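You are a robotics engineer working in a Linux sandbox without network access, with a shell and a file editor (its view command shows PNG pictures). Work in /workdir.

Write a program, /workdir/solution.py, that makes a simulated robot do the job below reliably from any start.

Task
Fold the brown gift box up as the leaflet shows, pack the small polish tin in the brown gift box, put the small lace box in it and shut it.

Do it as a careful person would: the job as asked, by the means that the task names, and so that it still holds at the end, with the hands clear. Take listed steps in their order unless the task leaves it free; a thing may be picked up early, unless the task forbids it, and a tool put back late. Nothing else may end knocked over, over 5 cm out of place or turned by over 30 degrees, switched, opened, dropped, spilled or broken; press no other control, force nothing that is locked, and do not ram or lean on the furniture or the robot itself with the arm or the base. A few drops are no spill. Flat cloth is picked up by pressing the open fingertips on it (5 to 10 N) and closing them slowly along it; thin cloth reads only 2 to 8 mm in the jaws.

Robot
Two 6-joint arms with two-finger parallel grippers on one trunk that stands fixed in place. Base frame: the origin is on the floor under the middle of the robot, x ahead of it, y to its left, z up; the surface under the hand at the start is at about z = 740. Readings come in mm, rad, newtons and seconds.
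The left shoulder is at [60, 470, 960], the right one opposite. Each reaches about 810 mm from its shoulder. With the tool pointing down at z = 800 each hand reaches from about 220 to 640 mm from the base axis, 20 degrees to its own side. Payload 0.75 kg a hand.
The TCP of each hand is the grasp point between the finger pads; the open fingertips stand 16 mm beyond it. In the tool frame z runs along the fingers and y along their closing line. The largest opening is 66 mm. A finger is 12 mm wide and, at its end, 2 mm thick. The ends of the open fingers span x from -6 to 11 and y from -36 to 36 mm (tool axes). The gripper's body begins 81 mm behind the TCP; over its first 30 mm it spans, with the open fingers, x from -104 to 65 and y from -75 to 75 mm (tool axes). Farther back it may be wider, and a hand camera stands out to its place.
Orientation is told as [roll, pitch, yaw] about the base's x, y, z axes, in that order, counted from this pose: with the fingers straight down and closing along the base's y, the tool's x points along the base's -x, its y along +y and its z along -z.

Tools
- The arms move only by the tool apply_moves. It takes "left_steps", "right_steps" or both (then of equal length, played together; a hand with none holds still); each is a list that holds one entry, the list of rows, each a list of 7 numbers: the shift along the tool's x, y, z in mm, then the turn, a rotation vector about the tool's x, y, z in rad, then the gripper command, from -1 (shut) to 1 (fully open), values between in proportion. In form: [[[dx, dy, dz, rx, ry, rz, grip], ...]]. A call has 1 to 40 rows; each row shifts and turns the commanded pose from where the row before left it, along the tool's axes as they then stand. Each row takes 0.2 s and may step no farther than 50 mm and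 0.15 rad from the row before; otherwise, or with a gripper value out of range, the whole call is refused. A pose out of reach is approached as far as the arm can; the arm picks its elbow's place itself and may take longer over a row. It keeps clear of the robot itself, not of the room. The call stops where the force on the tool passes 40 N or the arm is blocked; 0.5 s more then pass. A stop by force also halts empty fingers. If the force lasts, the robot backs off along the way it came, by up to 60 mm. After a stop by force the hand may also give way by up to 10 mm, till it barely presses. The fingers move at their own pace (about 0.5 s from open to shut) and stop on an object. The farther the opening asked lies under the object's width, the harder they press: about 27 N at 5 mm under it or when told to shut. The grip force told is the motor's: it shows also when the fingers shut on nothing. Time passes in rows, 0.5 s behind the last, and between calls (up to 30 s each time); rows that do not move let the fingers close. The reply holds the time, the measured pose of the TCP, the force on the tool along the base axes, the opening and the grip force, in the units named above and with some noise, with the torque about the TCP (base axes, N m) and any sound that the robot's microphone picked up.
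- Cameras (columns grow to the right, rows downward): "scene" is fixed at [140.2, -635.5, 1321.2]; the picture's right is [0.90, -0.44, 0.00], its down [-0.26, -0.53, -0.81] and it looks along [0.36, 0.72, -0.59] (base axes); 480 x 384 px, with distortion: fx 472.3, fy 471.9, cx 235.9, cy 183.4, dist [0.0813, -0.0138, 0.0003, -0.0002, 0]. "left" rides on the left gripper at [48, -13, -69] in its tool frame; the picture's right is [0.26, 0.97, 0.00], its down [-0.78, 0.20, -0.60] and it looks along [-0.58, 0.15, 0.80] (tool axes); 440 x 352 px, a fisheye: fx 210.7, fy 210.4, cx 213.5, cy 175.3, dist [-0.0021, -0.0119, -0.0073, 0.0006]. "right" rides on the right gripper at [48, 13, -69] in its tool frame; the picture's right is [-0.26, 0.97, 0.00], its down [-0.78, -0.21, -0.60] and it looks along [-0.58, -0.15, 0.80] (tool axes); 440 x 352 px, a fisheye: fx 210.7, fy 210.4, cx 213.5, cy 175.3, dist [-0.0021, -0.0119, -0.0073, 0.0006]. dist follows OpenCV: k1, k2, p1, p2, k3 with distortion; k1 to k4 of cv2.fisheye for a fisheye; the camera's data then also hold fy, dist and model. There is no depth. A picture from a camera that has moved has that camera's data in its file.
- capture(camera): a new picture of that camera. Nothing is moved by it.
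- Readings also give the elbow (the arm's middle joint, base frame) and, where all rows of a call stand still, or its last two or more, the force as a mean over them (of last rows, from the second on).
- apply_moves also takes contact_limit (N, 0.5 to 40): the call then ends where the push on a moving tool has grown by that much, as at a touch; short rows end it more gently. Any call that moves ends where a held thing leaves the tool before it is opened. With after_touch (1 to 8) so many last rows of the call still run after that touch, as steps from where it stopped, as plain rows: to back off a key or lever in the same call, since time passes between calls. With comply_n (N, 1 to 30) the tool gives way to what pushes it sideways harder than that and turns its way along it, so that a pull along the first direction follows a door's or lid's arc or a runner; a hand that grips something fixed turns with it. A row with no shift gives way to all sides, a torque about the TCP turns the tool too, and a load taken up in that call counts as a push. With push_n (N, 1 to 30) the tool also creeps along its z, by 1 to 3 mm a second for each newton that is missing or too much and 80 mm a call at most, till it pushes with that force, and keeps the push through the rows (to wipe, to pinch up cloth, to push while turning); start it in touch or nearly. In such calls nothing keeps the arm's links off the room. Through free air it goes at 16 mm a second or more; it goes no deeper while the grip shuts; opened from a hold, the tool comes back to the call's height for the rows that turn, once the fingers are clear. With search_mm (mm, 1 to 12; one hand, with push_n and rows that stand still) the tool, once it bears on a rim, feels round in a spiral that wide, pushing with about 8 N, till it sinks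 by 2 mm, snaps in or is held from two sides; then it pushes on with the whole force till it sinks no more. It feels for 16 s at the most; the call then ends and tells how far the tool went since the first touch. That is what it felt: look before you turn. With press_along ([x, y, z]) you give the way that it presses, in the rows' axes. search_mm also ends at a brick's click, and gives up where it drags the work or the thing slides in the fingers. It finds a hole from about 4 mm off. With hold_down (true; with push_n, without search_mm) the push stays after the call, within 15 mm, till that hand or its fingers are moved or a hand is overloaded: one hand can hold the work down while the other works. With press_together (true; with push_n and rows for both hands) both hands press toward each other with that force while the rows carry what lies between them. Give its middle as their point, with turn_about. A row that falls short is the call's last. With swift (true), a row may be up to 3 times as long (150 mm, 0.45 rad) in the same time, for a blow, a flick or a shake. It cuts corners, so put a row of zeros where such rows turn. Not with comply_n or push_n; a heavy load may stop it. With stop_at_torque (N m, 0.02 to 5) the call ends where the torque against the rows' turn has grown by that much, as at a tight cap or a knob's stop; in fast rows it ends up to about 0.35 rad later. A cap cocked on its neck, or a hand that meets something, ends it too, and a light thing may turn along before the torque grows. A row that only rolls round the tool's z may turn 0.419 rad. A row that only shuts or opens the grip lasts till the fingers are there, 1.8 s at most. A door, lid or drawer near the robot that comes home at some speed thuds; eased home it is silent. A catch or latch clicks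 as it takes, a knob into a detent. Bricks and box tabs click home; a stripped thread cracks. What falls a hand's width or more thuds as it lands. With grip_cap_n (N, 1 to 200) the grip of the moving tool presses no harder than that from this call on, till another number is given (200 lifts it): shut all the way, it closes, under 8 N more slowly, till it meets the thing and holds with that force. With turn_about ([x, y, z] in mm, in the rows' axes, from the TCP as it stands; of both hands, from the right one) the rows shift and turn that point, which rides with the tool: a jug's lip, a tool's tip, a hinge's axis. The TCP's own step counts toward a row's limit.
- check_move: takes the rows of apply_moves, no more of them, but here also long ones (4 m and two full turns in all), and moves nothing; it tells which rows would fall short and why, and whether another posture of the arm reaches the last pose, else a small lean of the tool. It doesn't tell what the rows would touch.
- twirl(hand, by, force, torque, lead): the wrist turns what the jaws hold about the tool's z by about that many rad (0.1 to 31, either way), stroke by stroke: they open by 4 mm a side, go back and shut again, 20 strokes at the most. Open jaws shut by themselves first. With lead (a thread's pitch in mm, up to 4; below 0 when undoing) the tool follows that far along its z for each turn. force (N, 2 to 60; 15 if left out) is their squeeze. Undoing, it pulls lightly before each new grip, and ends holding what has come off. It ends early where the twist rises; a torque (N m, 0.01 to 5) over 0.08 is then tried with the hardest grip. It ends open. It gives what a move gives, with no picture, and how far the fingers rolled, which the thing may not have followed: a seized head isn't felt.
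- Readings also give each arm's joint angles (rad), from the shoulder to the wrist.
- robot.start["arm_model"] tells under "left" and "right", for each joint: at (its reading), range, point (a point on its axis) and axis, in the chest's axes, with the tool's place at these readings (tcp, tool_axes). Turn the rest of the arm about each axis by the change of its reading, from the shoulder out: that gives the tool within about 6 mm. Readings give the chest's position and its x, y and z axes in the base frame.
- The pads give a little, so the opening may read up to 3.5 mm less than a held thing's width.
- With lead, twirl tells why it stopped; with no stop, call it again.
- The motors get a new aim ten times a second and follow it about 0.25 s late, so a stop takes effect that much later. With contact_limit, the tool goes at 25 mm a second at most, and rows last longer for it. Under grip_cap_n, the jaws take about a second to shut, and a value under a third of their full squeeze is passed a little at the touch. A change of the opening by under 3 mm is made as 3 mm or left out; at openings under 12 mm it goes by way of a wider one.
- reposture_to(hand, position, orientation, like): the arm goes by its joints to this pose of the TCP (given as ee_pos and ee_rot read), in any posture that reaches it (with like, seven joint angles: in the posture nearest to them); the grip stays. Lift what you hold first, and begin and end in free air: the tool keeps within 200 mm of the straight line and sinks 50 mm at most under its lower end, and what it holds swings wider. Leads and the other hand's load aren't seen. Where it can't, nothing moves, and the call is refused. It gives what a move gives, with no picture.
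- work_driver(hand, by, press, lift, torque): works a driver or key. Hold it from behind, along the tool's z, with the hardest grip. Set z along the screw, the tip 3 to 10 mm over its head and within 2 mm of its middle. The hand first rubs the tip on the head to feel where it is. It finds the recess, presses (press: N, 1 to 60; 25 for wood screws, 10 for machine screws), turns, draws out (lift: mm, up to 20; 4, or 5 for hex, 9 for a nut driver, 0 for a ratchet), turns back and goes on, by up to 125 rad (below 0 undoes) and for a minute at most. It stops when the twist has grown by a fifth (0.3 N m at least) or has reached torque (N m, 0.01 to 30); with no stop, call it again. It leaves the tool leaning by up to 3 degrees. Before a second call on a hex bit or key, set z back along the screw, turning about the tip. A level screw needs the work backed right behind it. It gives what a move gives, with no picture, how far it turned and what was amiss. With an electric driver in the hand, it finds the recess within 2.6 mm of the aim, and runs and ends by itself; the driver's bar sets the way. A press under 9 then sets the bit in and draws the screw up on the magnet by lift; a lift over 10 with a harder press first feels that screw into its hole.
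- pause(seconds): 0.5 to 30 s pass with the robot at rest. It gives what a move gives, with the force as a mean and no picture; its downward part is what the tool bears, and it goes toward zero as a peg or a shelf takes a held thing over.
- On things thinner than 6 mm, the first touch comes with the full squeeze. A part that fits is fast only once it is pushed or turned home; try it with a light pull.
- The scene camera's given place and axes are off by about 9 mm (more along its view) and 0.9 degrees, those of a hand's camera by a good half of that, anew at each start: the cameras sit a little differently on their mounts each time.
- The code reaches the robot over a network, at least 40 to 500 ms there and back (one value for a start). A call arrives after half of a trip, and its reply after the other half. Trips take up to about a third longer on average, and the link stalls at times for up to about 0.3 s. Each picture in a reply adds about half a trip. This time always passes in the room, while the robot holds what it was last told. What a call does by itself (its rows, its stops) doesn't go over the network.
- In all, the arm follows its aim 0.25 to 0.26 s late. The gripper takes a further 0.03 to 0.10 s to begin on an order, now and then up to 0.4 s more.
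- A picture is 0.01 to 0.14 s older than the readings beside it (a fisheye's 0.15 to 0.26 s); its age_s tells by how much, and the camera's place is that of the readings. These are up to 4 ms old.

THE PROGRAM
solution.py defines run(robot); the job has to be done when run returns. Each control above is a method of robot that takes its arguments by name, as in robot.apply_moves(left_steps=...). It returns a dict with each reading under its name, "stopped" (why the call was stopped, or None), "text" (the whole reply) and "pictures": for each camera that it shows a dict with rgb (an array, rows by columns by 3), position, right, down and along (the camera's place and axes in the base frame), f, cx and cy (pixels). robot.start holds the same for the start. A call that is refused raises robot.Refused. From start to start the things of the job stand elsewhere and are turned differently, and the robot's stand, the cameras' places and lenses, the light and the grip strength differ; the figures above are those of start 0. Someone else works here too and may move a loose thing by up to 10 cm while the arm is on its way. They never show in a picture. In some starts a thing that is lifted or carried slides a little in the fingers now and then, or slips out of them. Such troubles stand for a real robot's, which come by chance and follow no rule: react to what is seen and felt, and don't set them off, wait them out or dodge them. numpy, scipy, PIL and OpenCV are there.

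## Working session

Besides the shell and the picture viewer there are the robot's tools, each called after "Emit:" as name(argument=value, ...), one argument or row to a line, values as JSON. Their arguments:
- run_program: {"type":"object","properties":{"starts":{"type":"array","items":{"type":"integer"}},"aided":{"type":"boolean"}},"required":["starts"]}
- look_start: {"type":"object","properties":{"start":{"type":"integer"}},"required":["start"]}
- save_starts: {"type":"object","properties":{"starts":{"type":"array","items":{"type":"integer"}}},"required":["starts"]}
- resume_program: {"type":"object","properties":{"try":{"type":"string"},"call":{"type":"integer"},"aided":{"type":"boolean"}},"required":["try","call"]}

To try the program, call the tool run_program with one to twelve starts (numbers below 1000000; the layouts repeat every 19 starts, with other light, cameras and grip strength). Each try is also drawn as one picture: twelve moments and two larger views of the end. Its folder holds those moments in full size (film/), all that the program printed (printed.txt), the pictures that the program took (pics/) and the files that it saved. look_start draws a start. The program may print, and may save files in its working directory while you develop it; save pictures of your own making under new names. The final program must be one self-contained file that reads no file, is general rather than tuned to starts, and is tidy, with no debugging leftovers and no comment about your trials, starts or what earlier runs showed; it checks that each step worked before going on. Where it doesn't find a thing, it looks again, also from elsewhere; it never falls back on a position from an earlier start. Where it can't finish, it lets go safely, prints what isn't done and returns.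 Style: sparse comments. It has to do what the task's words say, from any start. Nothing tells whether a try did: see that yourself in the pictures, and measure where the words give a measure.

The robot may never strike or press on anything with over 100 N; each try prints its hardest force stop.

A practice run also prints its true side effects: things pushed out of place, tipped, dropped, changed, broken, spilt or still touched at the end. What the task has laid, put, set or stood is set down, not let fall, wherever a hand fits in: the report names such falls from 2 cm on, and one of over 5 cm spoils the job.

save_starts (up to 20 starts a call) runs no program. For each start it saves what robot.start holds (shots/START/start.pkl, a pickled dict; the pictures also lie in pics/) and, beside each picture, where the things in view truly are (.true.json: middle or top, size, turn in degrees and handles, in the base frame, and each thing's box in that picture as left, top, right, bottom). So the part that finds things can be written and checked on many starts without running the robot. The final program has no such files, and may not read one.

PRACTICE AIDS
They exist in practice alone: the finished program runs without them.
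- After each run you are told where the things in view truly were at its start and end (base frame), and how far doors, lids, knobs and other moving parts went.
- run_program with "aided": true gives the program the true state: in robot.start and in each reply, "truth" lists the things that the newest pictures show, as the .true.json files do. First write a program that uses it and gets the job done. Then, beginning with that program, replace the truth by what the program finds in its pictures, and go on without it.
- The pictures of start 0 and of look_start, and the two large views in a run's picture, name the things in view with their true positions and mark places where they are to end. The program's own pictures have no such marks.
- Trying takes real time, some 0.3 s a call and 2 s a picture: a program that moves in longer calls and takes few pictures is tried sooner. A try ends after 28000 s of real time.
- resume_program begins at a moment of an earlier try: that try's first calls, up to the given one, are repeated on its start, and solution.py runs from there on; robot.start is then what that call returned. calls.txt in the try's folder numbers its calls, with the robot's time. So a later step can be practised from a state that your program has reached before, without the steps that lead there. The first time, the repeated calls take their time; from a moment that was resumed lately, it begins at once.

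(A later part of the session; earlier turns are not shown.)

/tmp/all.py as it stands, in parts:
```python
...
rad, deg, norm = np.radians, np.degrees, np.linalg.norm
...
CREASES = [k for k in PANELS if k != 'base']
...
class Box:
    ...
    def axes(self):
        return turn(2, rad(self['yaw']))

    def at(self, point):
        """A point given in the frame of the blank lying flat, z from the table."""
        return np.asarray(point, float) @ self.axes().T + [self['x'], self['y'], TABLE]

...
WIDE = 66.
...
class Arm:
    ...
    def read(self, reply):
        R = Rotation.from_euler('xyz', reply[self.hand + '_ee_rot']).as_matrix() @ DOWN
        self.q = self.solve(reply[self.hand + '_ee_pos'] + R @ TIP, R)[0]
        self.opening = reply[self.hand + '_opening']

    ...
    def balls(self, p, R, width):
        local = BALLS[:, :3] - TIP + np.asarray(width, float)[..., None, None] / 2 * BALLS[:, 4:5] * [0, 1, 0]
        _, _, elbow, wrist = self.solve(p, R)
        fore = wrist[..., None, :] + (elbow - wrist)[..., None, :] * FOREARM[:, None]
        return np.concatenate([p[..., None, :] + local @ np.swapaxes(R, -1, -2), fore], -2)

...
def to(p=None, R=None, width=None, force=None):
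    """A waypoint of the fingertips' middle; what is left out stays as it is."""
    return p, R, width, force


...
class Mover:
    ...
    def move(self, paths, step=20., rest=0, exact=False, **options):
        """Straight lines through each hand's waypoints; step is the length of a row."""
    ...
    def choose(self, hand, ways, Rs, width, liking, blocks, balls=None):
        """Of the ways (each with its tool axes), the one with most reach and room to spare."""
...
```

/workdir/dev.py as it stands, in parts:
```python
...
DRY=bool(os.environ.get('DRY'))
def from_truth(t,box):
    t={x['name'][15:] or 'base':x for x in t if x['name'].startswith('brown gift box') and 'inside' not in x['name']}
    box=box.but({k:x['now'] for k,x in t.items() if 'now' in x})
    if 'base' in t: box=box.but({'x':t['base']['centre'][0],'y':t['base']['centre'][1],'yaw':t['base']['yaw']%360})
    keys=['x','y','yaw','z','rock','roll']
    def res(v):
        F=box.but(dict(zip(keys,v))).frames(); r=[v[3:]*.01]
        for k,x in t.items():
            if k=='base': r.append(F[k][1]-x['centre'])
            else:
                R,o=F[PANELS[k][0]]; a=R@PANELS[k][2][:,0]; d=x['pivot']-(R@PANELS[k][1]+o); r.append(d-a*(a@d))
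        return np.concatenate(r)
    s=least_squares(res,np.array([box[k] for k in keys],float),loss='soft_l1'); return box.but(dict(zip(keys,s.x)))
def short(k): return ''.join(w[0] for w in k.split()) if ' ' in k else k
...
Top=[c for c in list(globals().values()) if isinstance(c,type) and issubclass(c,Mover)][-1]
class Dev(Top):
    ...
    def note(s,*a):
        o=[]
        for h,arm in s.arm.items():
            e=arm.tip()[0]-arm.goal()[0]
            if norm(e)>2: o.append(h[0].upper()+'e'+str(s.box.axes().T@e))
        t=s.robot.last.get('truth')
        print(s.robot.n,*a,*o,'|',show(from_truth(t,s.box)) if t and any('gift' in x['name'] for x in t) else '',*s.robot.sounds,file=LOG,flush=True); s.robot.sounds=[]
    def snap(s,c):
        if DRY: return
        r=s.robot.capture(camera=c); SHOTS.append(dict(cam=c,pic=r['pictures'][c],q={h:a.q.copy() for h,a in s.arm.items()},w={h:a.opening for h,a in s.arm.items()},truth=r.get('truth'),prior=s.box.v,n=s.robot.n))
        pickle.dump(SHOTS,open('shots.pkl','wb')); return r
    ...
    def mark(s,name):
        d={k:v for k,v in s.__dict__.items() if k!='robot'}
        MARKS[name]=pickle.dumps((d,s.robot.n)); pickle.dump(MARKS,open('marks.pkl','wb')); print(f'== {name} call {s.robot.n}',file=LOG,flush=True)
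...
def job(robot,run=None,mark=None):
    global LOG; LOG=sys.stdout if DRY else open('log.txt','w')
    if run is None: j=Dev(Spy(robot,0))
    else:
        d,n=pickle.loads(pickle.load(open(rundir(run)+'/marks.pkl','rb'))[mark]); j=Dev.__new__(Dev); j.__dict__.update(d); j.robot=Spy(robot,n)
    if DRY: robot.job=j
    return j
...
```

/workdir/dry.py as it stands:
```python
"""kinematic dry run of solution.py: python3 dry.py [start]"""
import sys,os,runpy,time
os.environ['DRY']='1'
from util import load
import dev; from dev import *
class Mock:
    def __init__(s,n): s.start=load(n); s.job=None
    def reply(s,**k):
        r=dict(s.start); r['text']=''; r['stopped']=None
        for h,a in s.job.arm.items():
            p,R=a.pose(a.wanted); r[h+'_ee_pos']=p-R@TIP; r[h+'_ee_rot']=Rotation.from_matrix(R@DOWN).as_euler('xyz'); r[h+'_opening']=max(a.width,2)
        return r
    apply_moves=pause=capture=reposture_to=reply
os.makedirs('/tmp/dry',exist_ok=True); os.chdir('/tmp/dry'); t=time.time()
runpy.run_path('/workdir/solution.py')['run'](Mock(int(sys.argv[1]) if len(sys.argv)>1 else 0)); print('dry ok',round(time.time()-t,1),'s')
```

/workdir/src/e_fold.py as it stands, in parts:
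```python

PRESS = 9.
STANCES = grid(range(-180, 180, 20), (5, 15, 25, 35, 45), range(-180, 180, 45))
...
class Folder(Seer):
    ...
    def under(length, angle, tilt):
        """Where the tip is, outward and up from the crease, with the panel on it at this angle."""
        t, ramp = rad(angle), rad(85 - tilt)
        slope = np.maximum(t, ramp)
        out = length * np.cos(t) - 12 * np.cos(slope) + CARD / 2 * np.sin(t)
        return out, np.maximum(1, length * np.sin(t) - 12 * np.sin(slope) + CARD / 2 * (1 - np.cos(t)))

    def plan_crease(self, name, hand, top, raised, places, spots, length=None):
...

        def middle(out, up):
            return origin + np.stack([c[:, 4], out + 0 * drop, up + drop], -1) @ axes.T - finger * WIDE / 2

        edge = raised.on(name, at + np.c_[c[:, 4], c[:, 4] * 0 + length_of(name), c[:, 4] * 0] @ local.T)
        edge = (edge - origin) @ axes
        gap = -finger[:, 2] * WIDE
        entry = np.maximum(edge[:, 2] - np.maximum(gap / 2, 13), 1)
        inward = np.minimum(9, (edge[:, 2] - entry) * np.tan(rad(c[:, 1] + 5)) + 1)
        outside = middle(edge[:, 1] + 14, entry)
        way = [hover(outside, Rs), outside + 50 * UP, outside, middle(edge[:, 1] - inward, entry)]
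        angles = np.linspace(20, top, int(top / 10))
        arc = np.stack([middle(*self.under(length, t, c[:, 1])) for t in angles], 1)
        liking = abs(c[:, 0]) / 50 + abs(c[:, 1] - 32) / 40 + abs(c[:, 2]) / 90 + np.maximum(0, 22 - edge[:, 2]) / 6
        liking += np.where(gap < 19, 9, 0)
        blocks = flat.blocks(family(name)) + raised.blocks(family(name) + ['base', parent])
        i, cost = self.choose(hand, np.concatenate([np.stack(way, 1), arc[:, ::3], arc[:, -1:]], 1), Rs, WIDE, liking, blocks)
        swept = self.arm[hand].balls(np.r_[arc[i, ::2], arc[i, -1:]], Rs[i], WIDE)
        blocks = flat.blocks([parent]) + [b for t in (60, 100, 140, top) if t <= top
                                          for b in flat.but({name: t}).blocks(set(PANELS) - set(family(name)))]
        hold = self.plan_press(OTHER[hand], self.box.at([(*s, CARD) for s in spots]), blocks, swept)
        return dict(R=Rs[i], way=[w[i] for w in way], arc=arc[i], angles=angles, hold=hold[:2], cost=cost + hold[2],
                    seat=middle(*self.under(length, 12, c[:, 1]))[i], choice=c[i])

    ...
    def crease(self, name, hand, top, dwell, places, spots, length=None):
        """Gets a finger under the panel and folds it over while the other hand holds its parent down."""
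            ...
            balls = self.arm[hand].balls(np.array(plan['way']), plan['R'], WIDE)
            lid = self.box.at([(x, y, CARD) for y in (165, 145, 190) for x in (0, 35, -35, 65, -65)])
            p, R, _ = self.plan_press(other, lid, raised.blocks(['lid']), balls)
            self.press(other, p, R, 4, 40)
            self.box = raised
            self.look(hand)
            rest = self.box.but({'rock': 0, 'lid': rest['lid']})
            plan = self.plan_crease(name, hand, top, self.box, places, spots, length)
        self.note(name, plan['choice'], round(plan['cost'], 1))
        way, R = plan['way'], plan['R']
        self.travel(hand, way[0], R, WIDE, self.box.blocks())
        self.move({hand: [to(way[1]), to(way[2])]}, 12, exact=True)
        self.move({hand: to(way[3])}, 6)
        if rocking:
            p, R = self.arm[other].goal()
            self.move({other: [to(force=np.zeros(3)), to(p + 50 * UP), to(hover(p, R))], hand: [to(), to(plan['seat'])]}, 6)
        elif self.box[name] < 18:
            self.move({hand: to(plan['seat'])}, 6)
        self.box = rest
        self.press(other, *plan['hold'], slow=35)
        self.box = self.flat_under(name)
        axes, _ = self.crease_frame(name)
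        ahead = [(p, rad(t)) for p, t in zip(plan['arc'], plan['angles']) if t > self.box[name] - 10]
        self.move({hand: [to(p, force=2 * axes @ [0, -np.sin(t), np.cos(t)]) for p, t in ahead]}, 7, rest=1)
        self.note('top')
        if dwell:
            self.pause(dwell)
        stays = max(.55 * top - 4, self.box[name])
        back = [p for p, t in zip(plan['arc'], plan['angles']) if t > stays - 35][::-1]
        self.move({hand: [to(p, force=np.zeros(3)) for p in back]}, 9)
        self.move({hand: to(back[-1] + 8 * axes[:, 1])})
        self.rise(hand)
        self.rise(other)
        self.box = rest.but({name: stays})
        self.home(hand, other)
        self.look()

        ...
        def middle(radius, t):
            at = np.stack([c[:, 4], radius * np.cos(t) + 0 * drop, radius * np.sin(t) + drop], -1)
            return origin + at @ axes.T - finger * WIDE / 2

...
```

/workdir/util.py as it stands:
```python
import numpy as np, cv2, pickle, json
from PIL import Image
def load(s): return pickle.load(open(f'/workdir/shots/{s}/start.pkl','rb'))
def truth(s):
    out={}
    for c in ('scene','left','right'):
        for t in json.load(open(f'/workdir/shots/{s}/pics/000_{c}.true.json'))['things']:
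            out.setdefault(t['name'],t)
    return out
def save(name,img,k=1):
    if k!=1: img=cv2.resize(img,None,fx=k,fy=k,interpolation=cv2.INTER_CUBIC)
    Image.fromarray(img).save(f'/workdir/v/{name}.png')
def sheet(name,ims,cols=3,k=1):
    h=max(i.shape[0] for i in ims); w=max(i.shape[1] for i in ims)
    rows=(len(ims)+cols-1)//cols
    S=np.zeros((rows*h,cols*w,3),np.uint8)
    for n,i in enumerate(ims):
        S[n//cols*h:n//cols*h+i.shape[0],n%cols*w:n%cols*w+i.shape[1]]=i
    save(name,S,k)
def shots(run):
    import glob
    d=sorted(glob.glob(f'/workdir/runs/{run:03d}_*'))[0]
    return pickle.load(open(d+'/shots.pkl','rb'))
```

View /workdir/v/a.png

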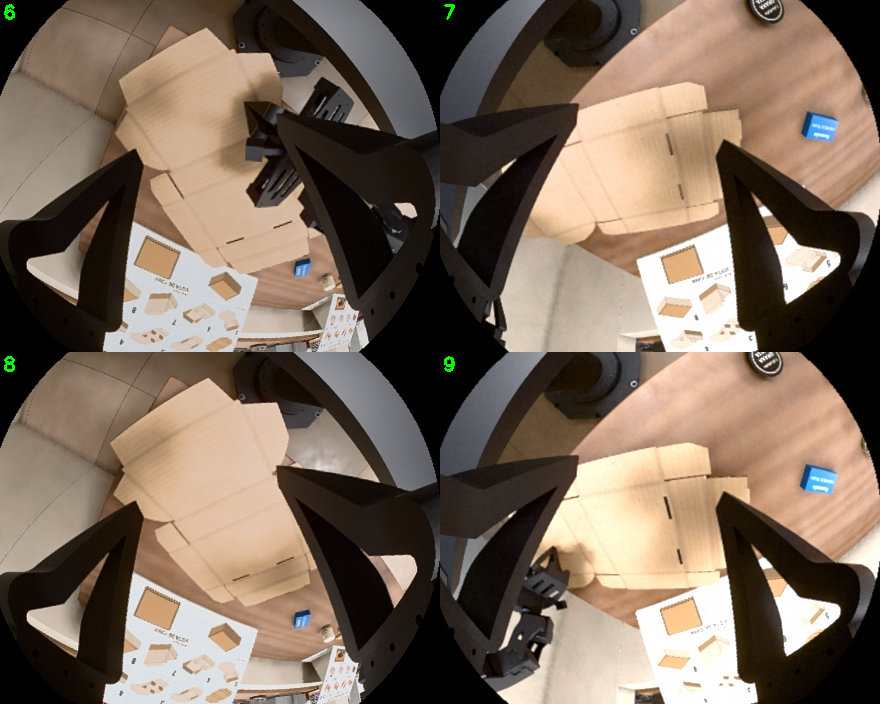

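```bash
cd /workdir && python3 - <<'E'
s=open('dev.py').read()
s=s.replace("keys=['x','y','yaw','z','rock','roll']","keys=['x','y','yaw','z','rock','roll']+[k for k in CREASES if k not in t]; v0=np.array([box[k] for k in keys],float)")
s=s.replace("r=[v[3:]*.01]","r=[(v-v0)[3:]*.003]")
s=s.replace("r.append(d-a*(a@d))","r.append(d if 'ear' in k else d-a*(a@d))")
s=s.replace("s=least_squares(res,np.array([box[k] for k in keys],float),loss='soft_l1')","s=least_squares(res,v0,loss='soft_l1',max_nfev=15)")
s=s.replace("    def snap(s,c):","    def move(s,*a,**k):\n        r=Top.move(s,*a,**k)\n        if s.verbose and not DRY: s.note(' ')\n        return r\n    verbose=False\n    def snap(s,c):")
open('dev.py','w').write(s)
s=open('src/e_fold.py').read()
s=s.replace("""        def middle(out, up):
            return origin + np.stack([c[:, 4], out + 0 * drop, up + drop], -1) @ axes.T - finger * WIDE / 2
""","""        def middle(out, up, width=WIDE):
            return origin + np.stack([c[:, 4], out + 0 * drop, up + drop], -1) @ axes.T - finger * width / 2
""")
s=s.replace("""        arc = np.stack([middle(*self.under(length, t, c[:, 1])) for t in angles], 1)
""","""        widths = np.interp(angles, (70, 130), (WIDE, 24))
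        arc = np.stack([middle(*self.under(length, t, c[:, 1]), w) for t, w in zip(angles, widths)], 1)
""")
s=s.replace("""        i, cost = self.choose(hand, np.concatenate([np.stack(way, 1), arc[:, ::3], arc[:, -1:]], 1), Rs, WIDE, liking, blocks)
        swept = self.arm[hand].balls(np.r_[arc[i, ::2], arc[i, -1:]], Rs[i], WIDE)
""","""        ways = np.concatenate([np.stack(way, 1), arc[:, ::-3]], 1)
        i, cost = self.choose(hand, ways, Rs, np.r_[[WIDE] * 4, widths[::-3]], liking, blocks)
        swept = self.arm[hand].balls(arc[i, ::-2], Rs[i], widths[::-2])
""")
s=s.replace("arc=arc[i], angles=angles,","arc=list(zip(arc[i], widths, angles)),")
s=s.replace("""        ahead = [(p, rad(t)) for p, t in zip(plan['arc'], plan['angles']) if t > self.box[name] - 10]
        self.move({hand: [to(p, force=2 * axes @ [0, -np.sin(t), np.cos(t)]) for p, t in ahead]}, 7, rest=1)
""","""        ahead = [(p, w, rad(t)) for p, w, t in plan['arc'] if t > self.box[name] - 10]
        for k in range(0, len(ahead), 3):
            self.move({hand: [to(p, None, w, 2 * axes @ [0, -np.sin(t), np.cos(t)]) for p, w, t in ahead[k:k + 3]]}, 7)
""")
s=s.replace("""        back = [p for p, t in zip(plan['arc'], plan['angles']) if t > stays - 35][::-1]
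        self.move({hand: [to(p, force=np.zeros(3)) for p in back]}, 9)
        self.move({hand: to(back[-1] + 8 * axes[:, 1])})
""","""        back = [to(p, None, w, np.zeros(3)) for p, w, t in plan['arc'] if t > stays - 30][::-1]
        self.move({hand: back + [to(back[-1][0] + 6 * axes[:, 1])]}, 9)
""")
s=s.replace("PRESS = 9.","PRESS = 12.")
s=s.replace("self.note(name, plan['choice'], round(plan['cost'], 1))","self.note(name, plan['choice'], round(plan['cost'], 1), self.box.axes().T @ (plan['hold'][0] - self.box.at([0, 0, 0])))")
open('src/e_fold.py','w').write(s)
E
cat > solution.py <<'E'
import sys; sys.path.insert(0,'/workdir')
from dev import *
BASE=lambda s:[(s*x,y) for x in(40,20,0) for y in(0,30,-30,52,-52)]
def run(robot):
    j=job(robot,22,'drag'); j.verbose=True
    j.crease('left side','right',172,3,(0,-30,30,50),BASE(-1)); j.mark('far')
    j.crease('right side','left',172,3,(0,-30,30,-50),BASE(1)); j.mark('near')
E
python3 dry.py
```

```text
35 left side [  0.  20. -30.  90.  30.] 1.9 [-20.  -30.    4.9] | 
48 top | 
== far call 54
57 right side [  0.  28.   0. -90. -30.] 1.8 [-0.  52.   4.9] | 
70 top | 
== near call 76
dry ok 3.9 s
```

```bash
cd /workdir && cat solution.py && cat dev.py && cat show.py && ls
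```

```text
import sys; sys.path.insert(0,'/workdir')
from dev import *
BASE=lambda s:[(s*x,y) for x in(40,20,0) for y in(0,30,-30,52,-52)]
def run(robot):
    j=job(robot,22,'drag'); j.verbose=True
    j.crease('left side','right',172,3,(0,-30,30,50),BASE(-1)); j.mark('far')
    j.crease('right side','left',172,3,(0,-30,30,-50),BASE(1)); j.mark('near')
"""harness: truth-based looks, logging, checkpoints"""
import sys,glob,pickle,os,time,traceback
SRC=''.join(open(f).read() for f in sorted(glob.glob('/workdir/src/*.py')))
open('/tmp/all.py','w').write(SRC); exec(compile(SRC,'/tmp/all.py','exec'))
np.set_printoptions(precision=1,suppress=True,linewidth=200)
DRY=bool(os.environ.get('DRY'))
def from_truth(t,box):
    t={x['name'][15:] or 'base':x for x in t if x['name'].startswith('brown gift box') and 'inside' not in x['name']}
    box=box.but({k:x['now'] for k,x in t.items() if 'now' in x})
    if 'base' in t: box=box.but({'x':t['base']['centre'][0],'y':t['base']['centre'][1],'yaw':t['base']['yaw']%360})
    keys=['x','y','yaw','z','rock','roll']+[k for k in CREASES if k not in t]; v0=np.array([box[k] for k in keys],float)
    def res(v):
        F=box.but(dict(zip(keys,v))).frames(); r=[(v-v0)[3:]*.003]
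        for k,x in t.items():
            if k=='base': r.append(F[k][1]-x['centre'])
            else:
                R,o=F[PANELS[k][0]]; a=R@PANELS[k][2][:,0]; d=x['pivot']-(R@PANELS[k][1]+o); r.append(d if 'ear' in k else d-a*(a@d))
        return np.concatenate(r)
    s=least_squares(res,v0,loss='soft_l1',max_nfev=15); return box.but(dict(zip(keys,s.x)))
def short(k): return ''.join(w[0] for w in k.split()) if ' ' in k else k
def show(box): return ' '.join(f'{short(k)}={v:.1f}' if k in('x','y','yaw') else f'{short(k)}={v:.0f}' for k,v in box.v.items() if abs(v)>1.4)
class Spy:
    def __init__(s,robot,n): s.r=robot; s.n=n; s.start=robot.start; s.last=robot.start; s.Refused=getattr(robot,'Refused',Exception); s.sounds=[]
    def __getattr__(s,k):
        def f(**kw):
            r=getattr(s.r,k)(**kw); s.n+=1; s.last=r
            s.sounds+=[l for l in r['text'].split('\n') if any(w in l for w in('sound','click','thud','heard','out of reach'))]
            return r
        return f
Top=[c for c in list(globals().values()) if isinstance(c,type) and issubclass(c,Mover)][-1]
class Dev(Top):
    truthful=True
    def note(s,*a):
        o=[]
        for h,arm in s.arm.items():
            e=arm.tip()[0]-arm.goal()[0]
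            if norm(e)>2: o.append(h[0].upper()+'e'+str(s.box.axes().T@e))
        t=s.robot.last.get('truth')
        print(s.robot.n,*a,*o,'|',show(from_truth(t,s.box)) if t and any('gift' in x['name'] for x in t) else '',*s.robot.sounds,file=LOG,flush=True); s.robot.sounds=[]
    def move(s,*a,**k):
        r=Top.move(s,*a,**k)
        if s.verbose and not DRY: s.note(' ')
        return r
    verbose=False
    def snap(s,c):
        if DRY: return
        r=s.robot.capture(camera=c); SHOTS.append(dict(cam=c,pic=r['pictures'][c],q={h:a.q.copy() for h,a in s.arm.items()},w={h:a.opening for h,a in s.arm.items()},truth=r.get('truth'),prior=s.box.v,n=s.robot.n))
        pickle.dump(SHOTS,open('shots.pkl','wb')); return r
    def look(s,*hands,**k):
        if not s.truthful: return Top.look(s,*hands,**k)
        if DRY: return
        T=[]
        for h in hands or HANDS: T+=s.snap(h)['truth']
        s.box=from_truth(T,s.box); print(s.robot.n,f'look#{len(SHOTS)-1}',show(s.box),file=LOG,flush=True)
    def mark(s,name):
        d={k:v for k,v in s.__dict__.items() if k!='robot'}
        MARKS[name]=pickle.dumps((d,s.robot.n)); pickle.dump(MARKS,open('marks.pkl','wb')); print(f'== {name} call {s.robot.n}',file=LOG,flush=True)
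SHOTS=[];MARKS={};LOG=None
def rundir(n): return glob.glob(f'/workdir/runs/{n:03d}_*')[0]
def job(robot,run=None,mark=None):
    global LOG; LOG=sys.stdout if DRY else open('log.txt','w')
    if run is None: j=Dev(Spy(robot,0))
    else:
        d,n=pickle.loads(pickle.load(open(rundir(run)+'/marks.pkl','rb'))[mark]); j=Dev.__new__(Dev); j.__dict__.update(d); j.robot=Spy(robot,n)
    if DRY: robot.job=j
    return j
def known0(j):
    j.arm['left'].offset=rad([.7,0,.4,-2,-1.3,3]); j.arm['right'].offset=rad([-.1,.3,-.4,.1,0,-.2]); j.box=Box(395,29,175)
    j.fixtures+=[block((-97,-210,0),(97,210,60),turn(2,rad(-7)),(719,-6,740)),block((-60,-210,0),(97,210,150),turn(2,rad(-7)),(719,-6,740)),block((-10,-210,0),(97,210,265),turn(2,rad(-7)),(719,-6,740)),block((289,256,740),(343,310,759)),block((500,245,740),(578,325,758))]
    for h in HANDS: j.anchor(h)
    j.home(*HANDS)
import sys,glob
from util import *
d=sorted(glob.glob('/workdir/runs/*'))[-1] if len(sys.argv)<2 or sys.argv[1]=='-' else glob.glob(f'/workdir/runs/{int(sys.argv[1]):03d}_*')[0]
print(d); print(open(d+'/log.txt').read()[-6000:])
try:
    S=pickle.load(open(d+'/shots.pkl','rb')); idx=[int(a) for a in sys.argv[2:]] or range(len(S))[-3:]
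    ims=[S[i]['pic']['rgb'].copy() for i in idx]
    for i,im in zip(idx,ims): cv2.putText(im,str(i),(3,18),0,.6,(0,255,0),2)
    sheet('a',ims,min(len(ims),3) if len(ims)!=4 else 2)
except Exception as e: print(e)
__pycache__
cam.py
dev.py
dry.py
fit4.pkl
flat.py
kin.py
old
pics
runs
shots
show.py
solution.py
src
start0
util.py
v
```

```bash
cd /workdir && cat src/a_geom.py src/b_arm.py
```

```text
"""Folds the gift box, packs the tin and the lace box, and shuts it. Lengths in mm, forces in N."""
import itertools

import cv2
import numpy as np
from scipy.ndimage import map_coordinates
from scipy.optimize import least_squares
from scipy.spatial.transform import Rotation

rad, deg, norm = np.radians, np.degrees, np.linalg.norm
HANDS = ('left', 'right')
OTHER = {'left': 'right', 'right': 'left'}
UP = np.array([0., 0, 1])
DOWN = np.diag([-1., 1, -1])
TABLE = 740.


class Trouble(Exception):
    """A step can't be done as things stand."""


def turn(axis, angle):
    angle = np.asarray(angle, float)
    i, j = (axis + 1) % 3, (axis + 2) % 3
    R = np.zeros(angle.shape + (3, 3))
    R[..., axis, axis] = 1
    R[..., i, i] = R[..., j, j] = np.cos(angle)
    R[..., j, i] = np.sin(angle)
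    R[..., i, j] = -np.sin(angle)
    return R


def from_vec(v):
    return cv2.Rodrigues(np.array(v, float))[0]


def to_vec(R):
    return Rotation.from_matrix(R).as_rotvec()


def unit(v):
    return np.asarray(v, float) / norm(v)


def wrap(a):
    return (a + np.pi) % (2 * np.pi) - np.pi


def grid(*axes):
    return np.array(list(itertools.product(*axes)), float)


def aim(azimuth, tilt, lean=0., spin=0.):
    """Tool axes for fingers tilted toward an azimuth and leaning across it, in degrees."""
    return turn(2, rad(azimuth)) @ turn(1, -rad(tilt)) @ turn(0, rad(lean)) @ DOWN @ turn(2, rad(spin))


def block(low, high, R=np.eye(3), origin=(0, 0, 0)):
    low, high = np.array(low, float), np.array(high, float)
    return R, R @ (low + high) / 2 + origin, (high - low) / 2


def distance_to(blocks, points):
    d = np.full(points.shape[:-1], 999.)
    for R, middle, half in blocks:
        e = np.abs((points - middle) @ R) - half
        d = np.minimum(d, norm(np.maximum(e, 0), axis=-1) + np.minimum(e.max(-1), 0))
    return d


# The blank as it lies flat: front wall toward -y, lid toward +y.
CARD = 2.8
LID_CREASE = 114.4


def mirrored(half):
    return half + [(-x, y) for x, y in half[::-1]]


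def make_panels():
    """name: (parent, a point of the crease, outward azimuth, outline)"""
    panels = {
        'base': (None, (0, 0), 90, mirrored([(86.6, -66.6), (86.6, 66.6)])),
        'front wall': ('base', (0, -66.6), -90, mirrored([(85, -66.6), (85, -114.7)])),
        'wall top': ('front wall', (0, -114.7), -90, mirrored([(83, -114.7), (83, -121.3)])),
        'inner wall': ('wall top', (0, -121.3), -90, mirrored([(82.5, -121.3), (80, -167.5)])),
        'back wall': ('base', (0, 66.6), 90, mirrored([(85, 66.6), (85, LID_CREASE)])),
        'lid': ('back wall', (0, LID_CREASE), 90, mirrored([(82.1, LID_CREASE), (82.1, 237.3)])),
        'lid flap': ('lid', (0, 237.3), 90, mirrored([(77, 237.3), (66, 277)]))}
    for name, s in (('right', 1), ('left', -1)):
        def flip(points):
            return [(s * x, y) for x, y in points]
        side = name + ' side'
        panels[side] = ('base', (s * 86.6, 0), 90 - 90 * s, flip([(86.6, -63), (134.3, -63), (134.3, 63), (86.6, 63)]))
        panels[name + ' front ear'] = (side, (s * 111, -63), -90, flip(
            [(89.5, -63), (89.5, -123), (123, -123), (132.5, -105), (132.5, -63)]))
        panels[name + ' back ear'] = (side, (s * 111, 63), 90, flip(
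            [(89.5, 63), (89.5, 118), (122, 118), (132.5, 99.5), (132.5, 63)]))
        panels[name + ' lid wing'] = ('lid', (s * 82.1, 189), 90 - 90 * s, flip(
            [(82.1, 119), (88, 121), (100, 129), (111, 142), (121.5, 164), (121.5, 215), (82.1, 229.5)]))
    return {k: (parent, np.array([*at, 0.]), turn(2, rad(out - 90)), np.c_[np.array(line, float), np.zeros(len(line))])
            for k, (parent, at, out, line) in panels.items()}


PANELS = make_panels()
CREASES = [k for k in PANELS if k != 'base']


def length_of(name):
    _, at, axes, line = PANELS[name]
    return ((line - at) @ axes[:, 1]).max()


class Box:
    """Place on the table, rock about the lid's crease, and the creases' angles in degrees."""

    def __init__(self, x, y, yaw):
        self.v = dict(x=x, y=y, yaw=yaw, z=0., rock=0., roll=0., **{k: 0. for k in CREASES})

    def __getitem__(self, key):
        return self.v[key]

    def but(self, changes):
        box = Box(0, 0, 0)
        box.v = {**self.v, **changes}
        return box

    def axes(self):
        return turn(2, rad(self['yaw']))

    def at(self, point):
        """A point given in the frame of the blank lying flat, z from the table."""
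        return np.asarray(point, float) @ self.axes().T + [self['x'], self['y'], TABLE]

    def frames(self):
        R = self.axes() @ turn(0, -rad(self['rock'])) @ turn(1, rad(self['roll']))
        frames = {'base': (R, self.at([0, LID_CREASE, CARD / 2 + self['z']]) - R[:, 1] * LID_CREASE)}
        for name in CREASES:
            parent, at, axes, _ = PANELS[name]
            Rp, tp = frames[parent]
            R = Rp @ axes @ turn(0, rad(self[name])) @ axes.T
            frames[name] = R, tp + Rp @ at - R @ at
        return frames

    def on(self, name, point):
        R, t = self.frames()[name]
        return np.asarray(point, float) @ R.T + t

    def blocks(self, without=()):
        return [block(PANELS[k][3].min(0) - UP * CARD / 2, PANELS[k][3].max(0) + UP * CARD / 2, R, t)
                for k, (R, t) in self.frames().items() if k not in without]


TIP = np.array([3., 0, 16])
WIDE = 66.
UPPER, FORE, HAND = np.array([60., 0, 300]), 300., 200.
FLANGE = turn(1, -np.pi / 2) @ DOWN
STIFFNESS = np.array([130, 275, 230, 30, 37, 15.])
PLATFORM = block((-300, -700, 600), (183, 700, 843))

# Balls that cover a hand: x, y, z, radius, share of the half opening in y, and slack where it has to come close.
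BALLS = np.array(
    [(x, s * y, z, r, s, slack) for s in (1, -1) for x, y, z, r, slack in (
        (3, 2, 10, 4, 22), (-2, 5, -1, 6, 12), (8, 5, -1, 6, 12), (-6, 8.5, -15, 8, 6), (10, 8.5, -15, 8, 6),
        (-10, 14, -35, 11, 0), (13, 14, -35, 11, 0), (-17, 17, -56, 12, 0), (19, 17, -56, 12, 0))]
    + [(0, y, -84, 20, 0, 0) for y in (-57, -28, 0, 28, 57)]
    + [(48, 13, -76, 16, 0, 0), (48, -13, -76, 16, 0, 0), (28, 0, -100, 20, 0, 0), (-78, 0, -100, 31, 0, 0),
       (-45, 0, -108, 22, 0, 0), (0, 0, -122, 38, 0, 0), (0, 0, -165, 32, 0, 0), (0, 0, -200, 36, 0, 0)], float)
FOREARM = np.array([.2, .4, .6])
RADII = np.r_[BALLS[:, 3], 32 + 0 * FOREARM]
SLACK = np.r_[BALLS[:, 5], 0 * FOREARM]


class Arm:
    """One arm's kinematics, and commands that make up for its soft, sticking joints."""

    def __init__(self, start, hand):
        self.hand = hand
        model = start['arm_model'][hand]
        self.shoulder = np.array(model['point'][1]) + [0, 0, round(start['chest position'][2], -1)]
        self.limits = np.delete(np.array(model['range']), 2, 0)
        self.offset = np.zeros(6)
        self.lag = np.array([[-2.5, 5.5, 0, -3, -3, -2], [2.5, 47.5, 11, 2, 5, 2]]) / 1000
        self.sense = np.zeros(6, int)
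        self.read(start)
        self.width = WIDE
        self.settle()

    def read(self, reply):
        R = Rotation.from_euler('xyz', reply[self.hand + '_ee_rot']).as_matrix() @ DOWN
        self.q = self.solve(reply[self.hand + '_ee_pos'] + R @ TIP, R)[0]
        self.opening = reply[self.hand + '_opening']

    def settle(self):
        """The command is the measured pose again, as after a stop."""
        self.wanted, self.sent, self.force = self.q.copy(), self.pose(self.q), np.zeros(3)

    def links(self, q):
        waist = turn(2, -q[0])
        elbow = self.shoulder + waist @ turn(1, q[1]) @ UPPER
        fore = waist @ turn(1, q[1] + q[2] - np.pi / 2)
        wrist = elbow + FORE * fore[:, 0]
        rolled = fore @ turn(0, -q[3])
        R = rolled @ turn(1, q[4]) @ turn(0, -q[5]) @ FLANGE
        axes = np.array([-UP, waist[:, 1], waist[:, 1], -fore[:, 0], rolled[:, 1], -R[:, 2]])
        return wrist + R @ (TIP + HAND * UP), R, axes, np.array([self.shoulder] * 2 + [elbow] + [wrist] * 3)

    def pose(self, q):
        return self.links(q)[:2]

    def tip(self):
        return self.pose(self.q + self.offset)

    def goal(self):
        return self.pose(self.wanted + self.offset)

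    def solve(self, p, R):
        """Joint angles for the middle of the fingertips, the reach to spare, the elbow and the wrist."""
        wrist = p - R @ (TIP + HAND * UP)
        d = wrist - self.shoulder
        r, z, upper = np.hypot(d[..., 0], d[..., 1]), d[..., 2], norm(UPPER)
        span = np.hypot(r, z)
        a = np.arctan2(r, z) - np.arccos(np.clip((upper ** 2 + span ** 2 - FORE ** 2) / (2 * upper * span), -1, 1))
        b = np.arctan2(r - upper * np.sin(a), z - upper * np.cos(a))
        heading = np.arctan2(d[..., 1], d[..., 0])
        M = np.swapaxes(turn(2, heading) @ turn(1, b - np.pi / 2), -1, -2) @ R @ FLANGE.T
        lift = a - np.arctan2(UPPER[0], UPPER[2])
        q = np.stack([-heading, lift, b - lift, -np.arctan2(M[..., 1, 0], -M[..., 2, 0]),
                      np.arccos(np.clip(M[..., 0, 0], -1, 1)), -np.arctan2(M[..., 0, 1], M[..., 0, 2])], -1)
        room = np.minimum(q - self.offset - self.limits[:, 0], self.limits[:, 1] - q + self.offset).min(-1)
        spare = np.minimum(np.minimum(600 - span, (room - .03) * 300), (q[..., 4] - .3) * 300)
        elbow = self.shoulder + upper * np.stack([np.sin(a) * np.cos(heading), np.sin(a) * np.sin(heading), np.cos(a)], -1)
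        return q, spare, elbow, wrist

    def balls(self, p, R, width):
        local = BALLS[:, :3] - TIP + np.asarray(width, float)[..., None, None] / 2 * BALLS[:, 4:5] * [0, 1, 0]
        _, _, elbow, wrist = self.solve(p, R)
        fore = wrist[..., None, :] + (elbow - wrist)[..., None, :] * FOREARM[:, None]
        return np.concatenate([p[..., None, :] + local @ np.swapaxes(R, -1, -2), fore], -2)

    def trailing(self, q):
        p, R, axes, at = self.links(q)
        masses = ((.8, (at[1] + at[2]) / 2), (.9, (at[2] + at[3]) / 2), (.9, p - 146 * R[:, 2]))
        load = sum(m * axes[1] @ np.cross(c - at[1], -9.81e-3 * UP) for m, c in masses)
        lag = self.lag[self.sense, np.arange(6)]
        lag[1] += (load - 8.7) * (.0015, .0043)[self.sense[1]]
        return lag

    def row(self, q, width, force):
        p, _, axes, at = self.links(q + self.offset)
        give = np.cross(axes, p - at) / 1000 / STIFFNESS[:, None]
        step = q - self.wanted + .3 * give @ (force - self.force)
        self.sense = np.where(abs(step) > 2e-4, step < 0, self.sense).astype(int)
        self.wanted, self.width, self.force = q, width, force
        command = np.clip(q - self.trailing(q) + give @ force, self.limits[:, 0] + .004, self.limits[:, 1] - .004)
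        (p0, R0), (p1, R1) = self.sent, self.pose(command)
        shift, spin = R0.T @ (p1 - R1 @ TIP - p0) + TIP, to_vec(R0.T @ R1)
        share = min(1, 48 / (norm(shift) + 1e-9), .145 / (norm(spin) + 1e-9))
        R1 = R0 @ from_vec(spin * share)
        self.sent = p0 + R0 @ (shift * share - TIP) + R1 @ TIP, R1
        return [*map(float, shift * share), *map(float, spin * share), float(np.clip(2 * width / WIDE - 1, -1, 1))]

    def learn(self):
        error = self.wanted - self.q
        short = (error < 0) == self.sense
        self.lag[self.sense, np.arange(6)] -= np.clip(error, -.02, .02) * np.where(short, .8, .7)
        return np.where(short | (abs(error) < .0015), self.wanted, self.q)
```

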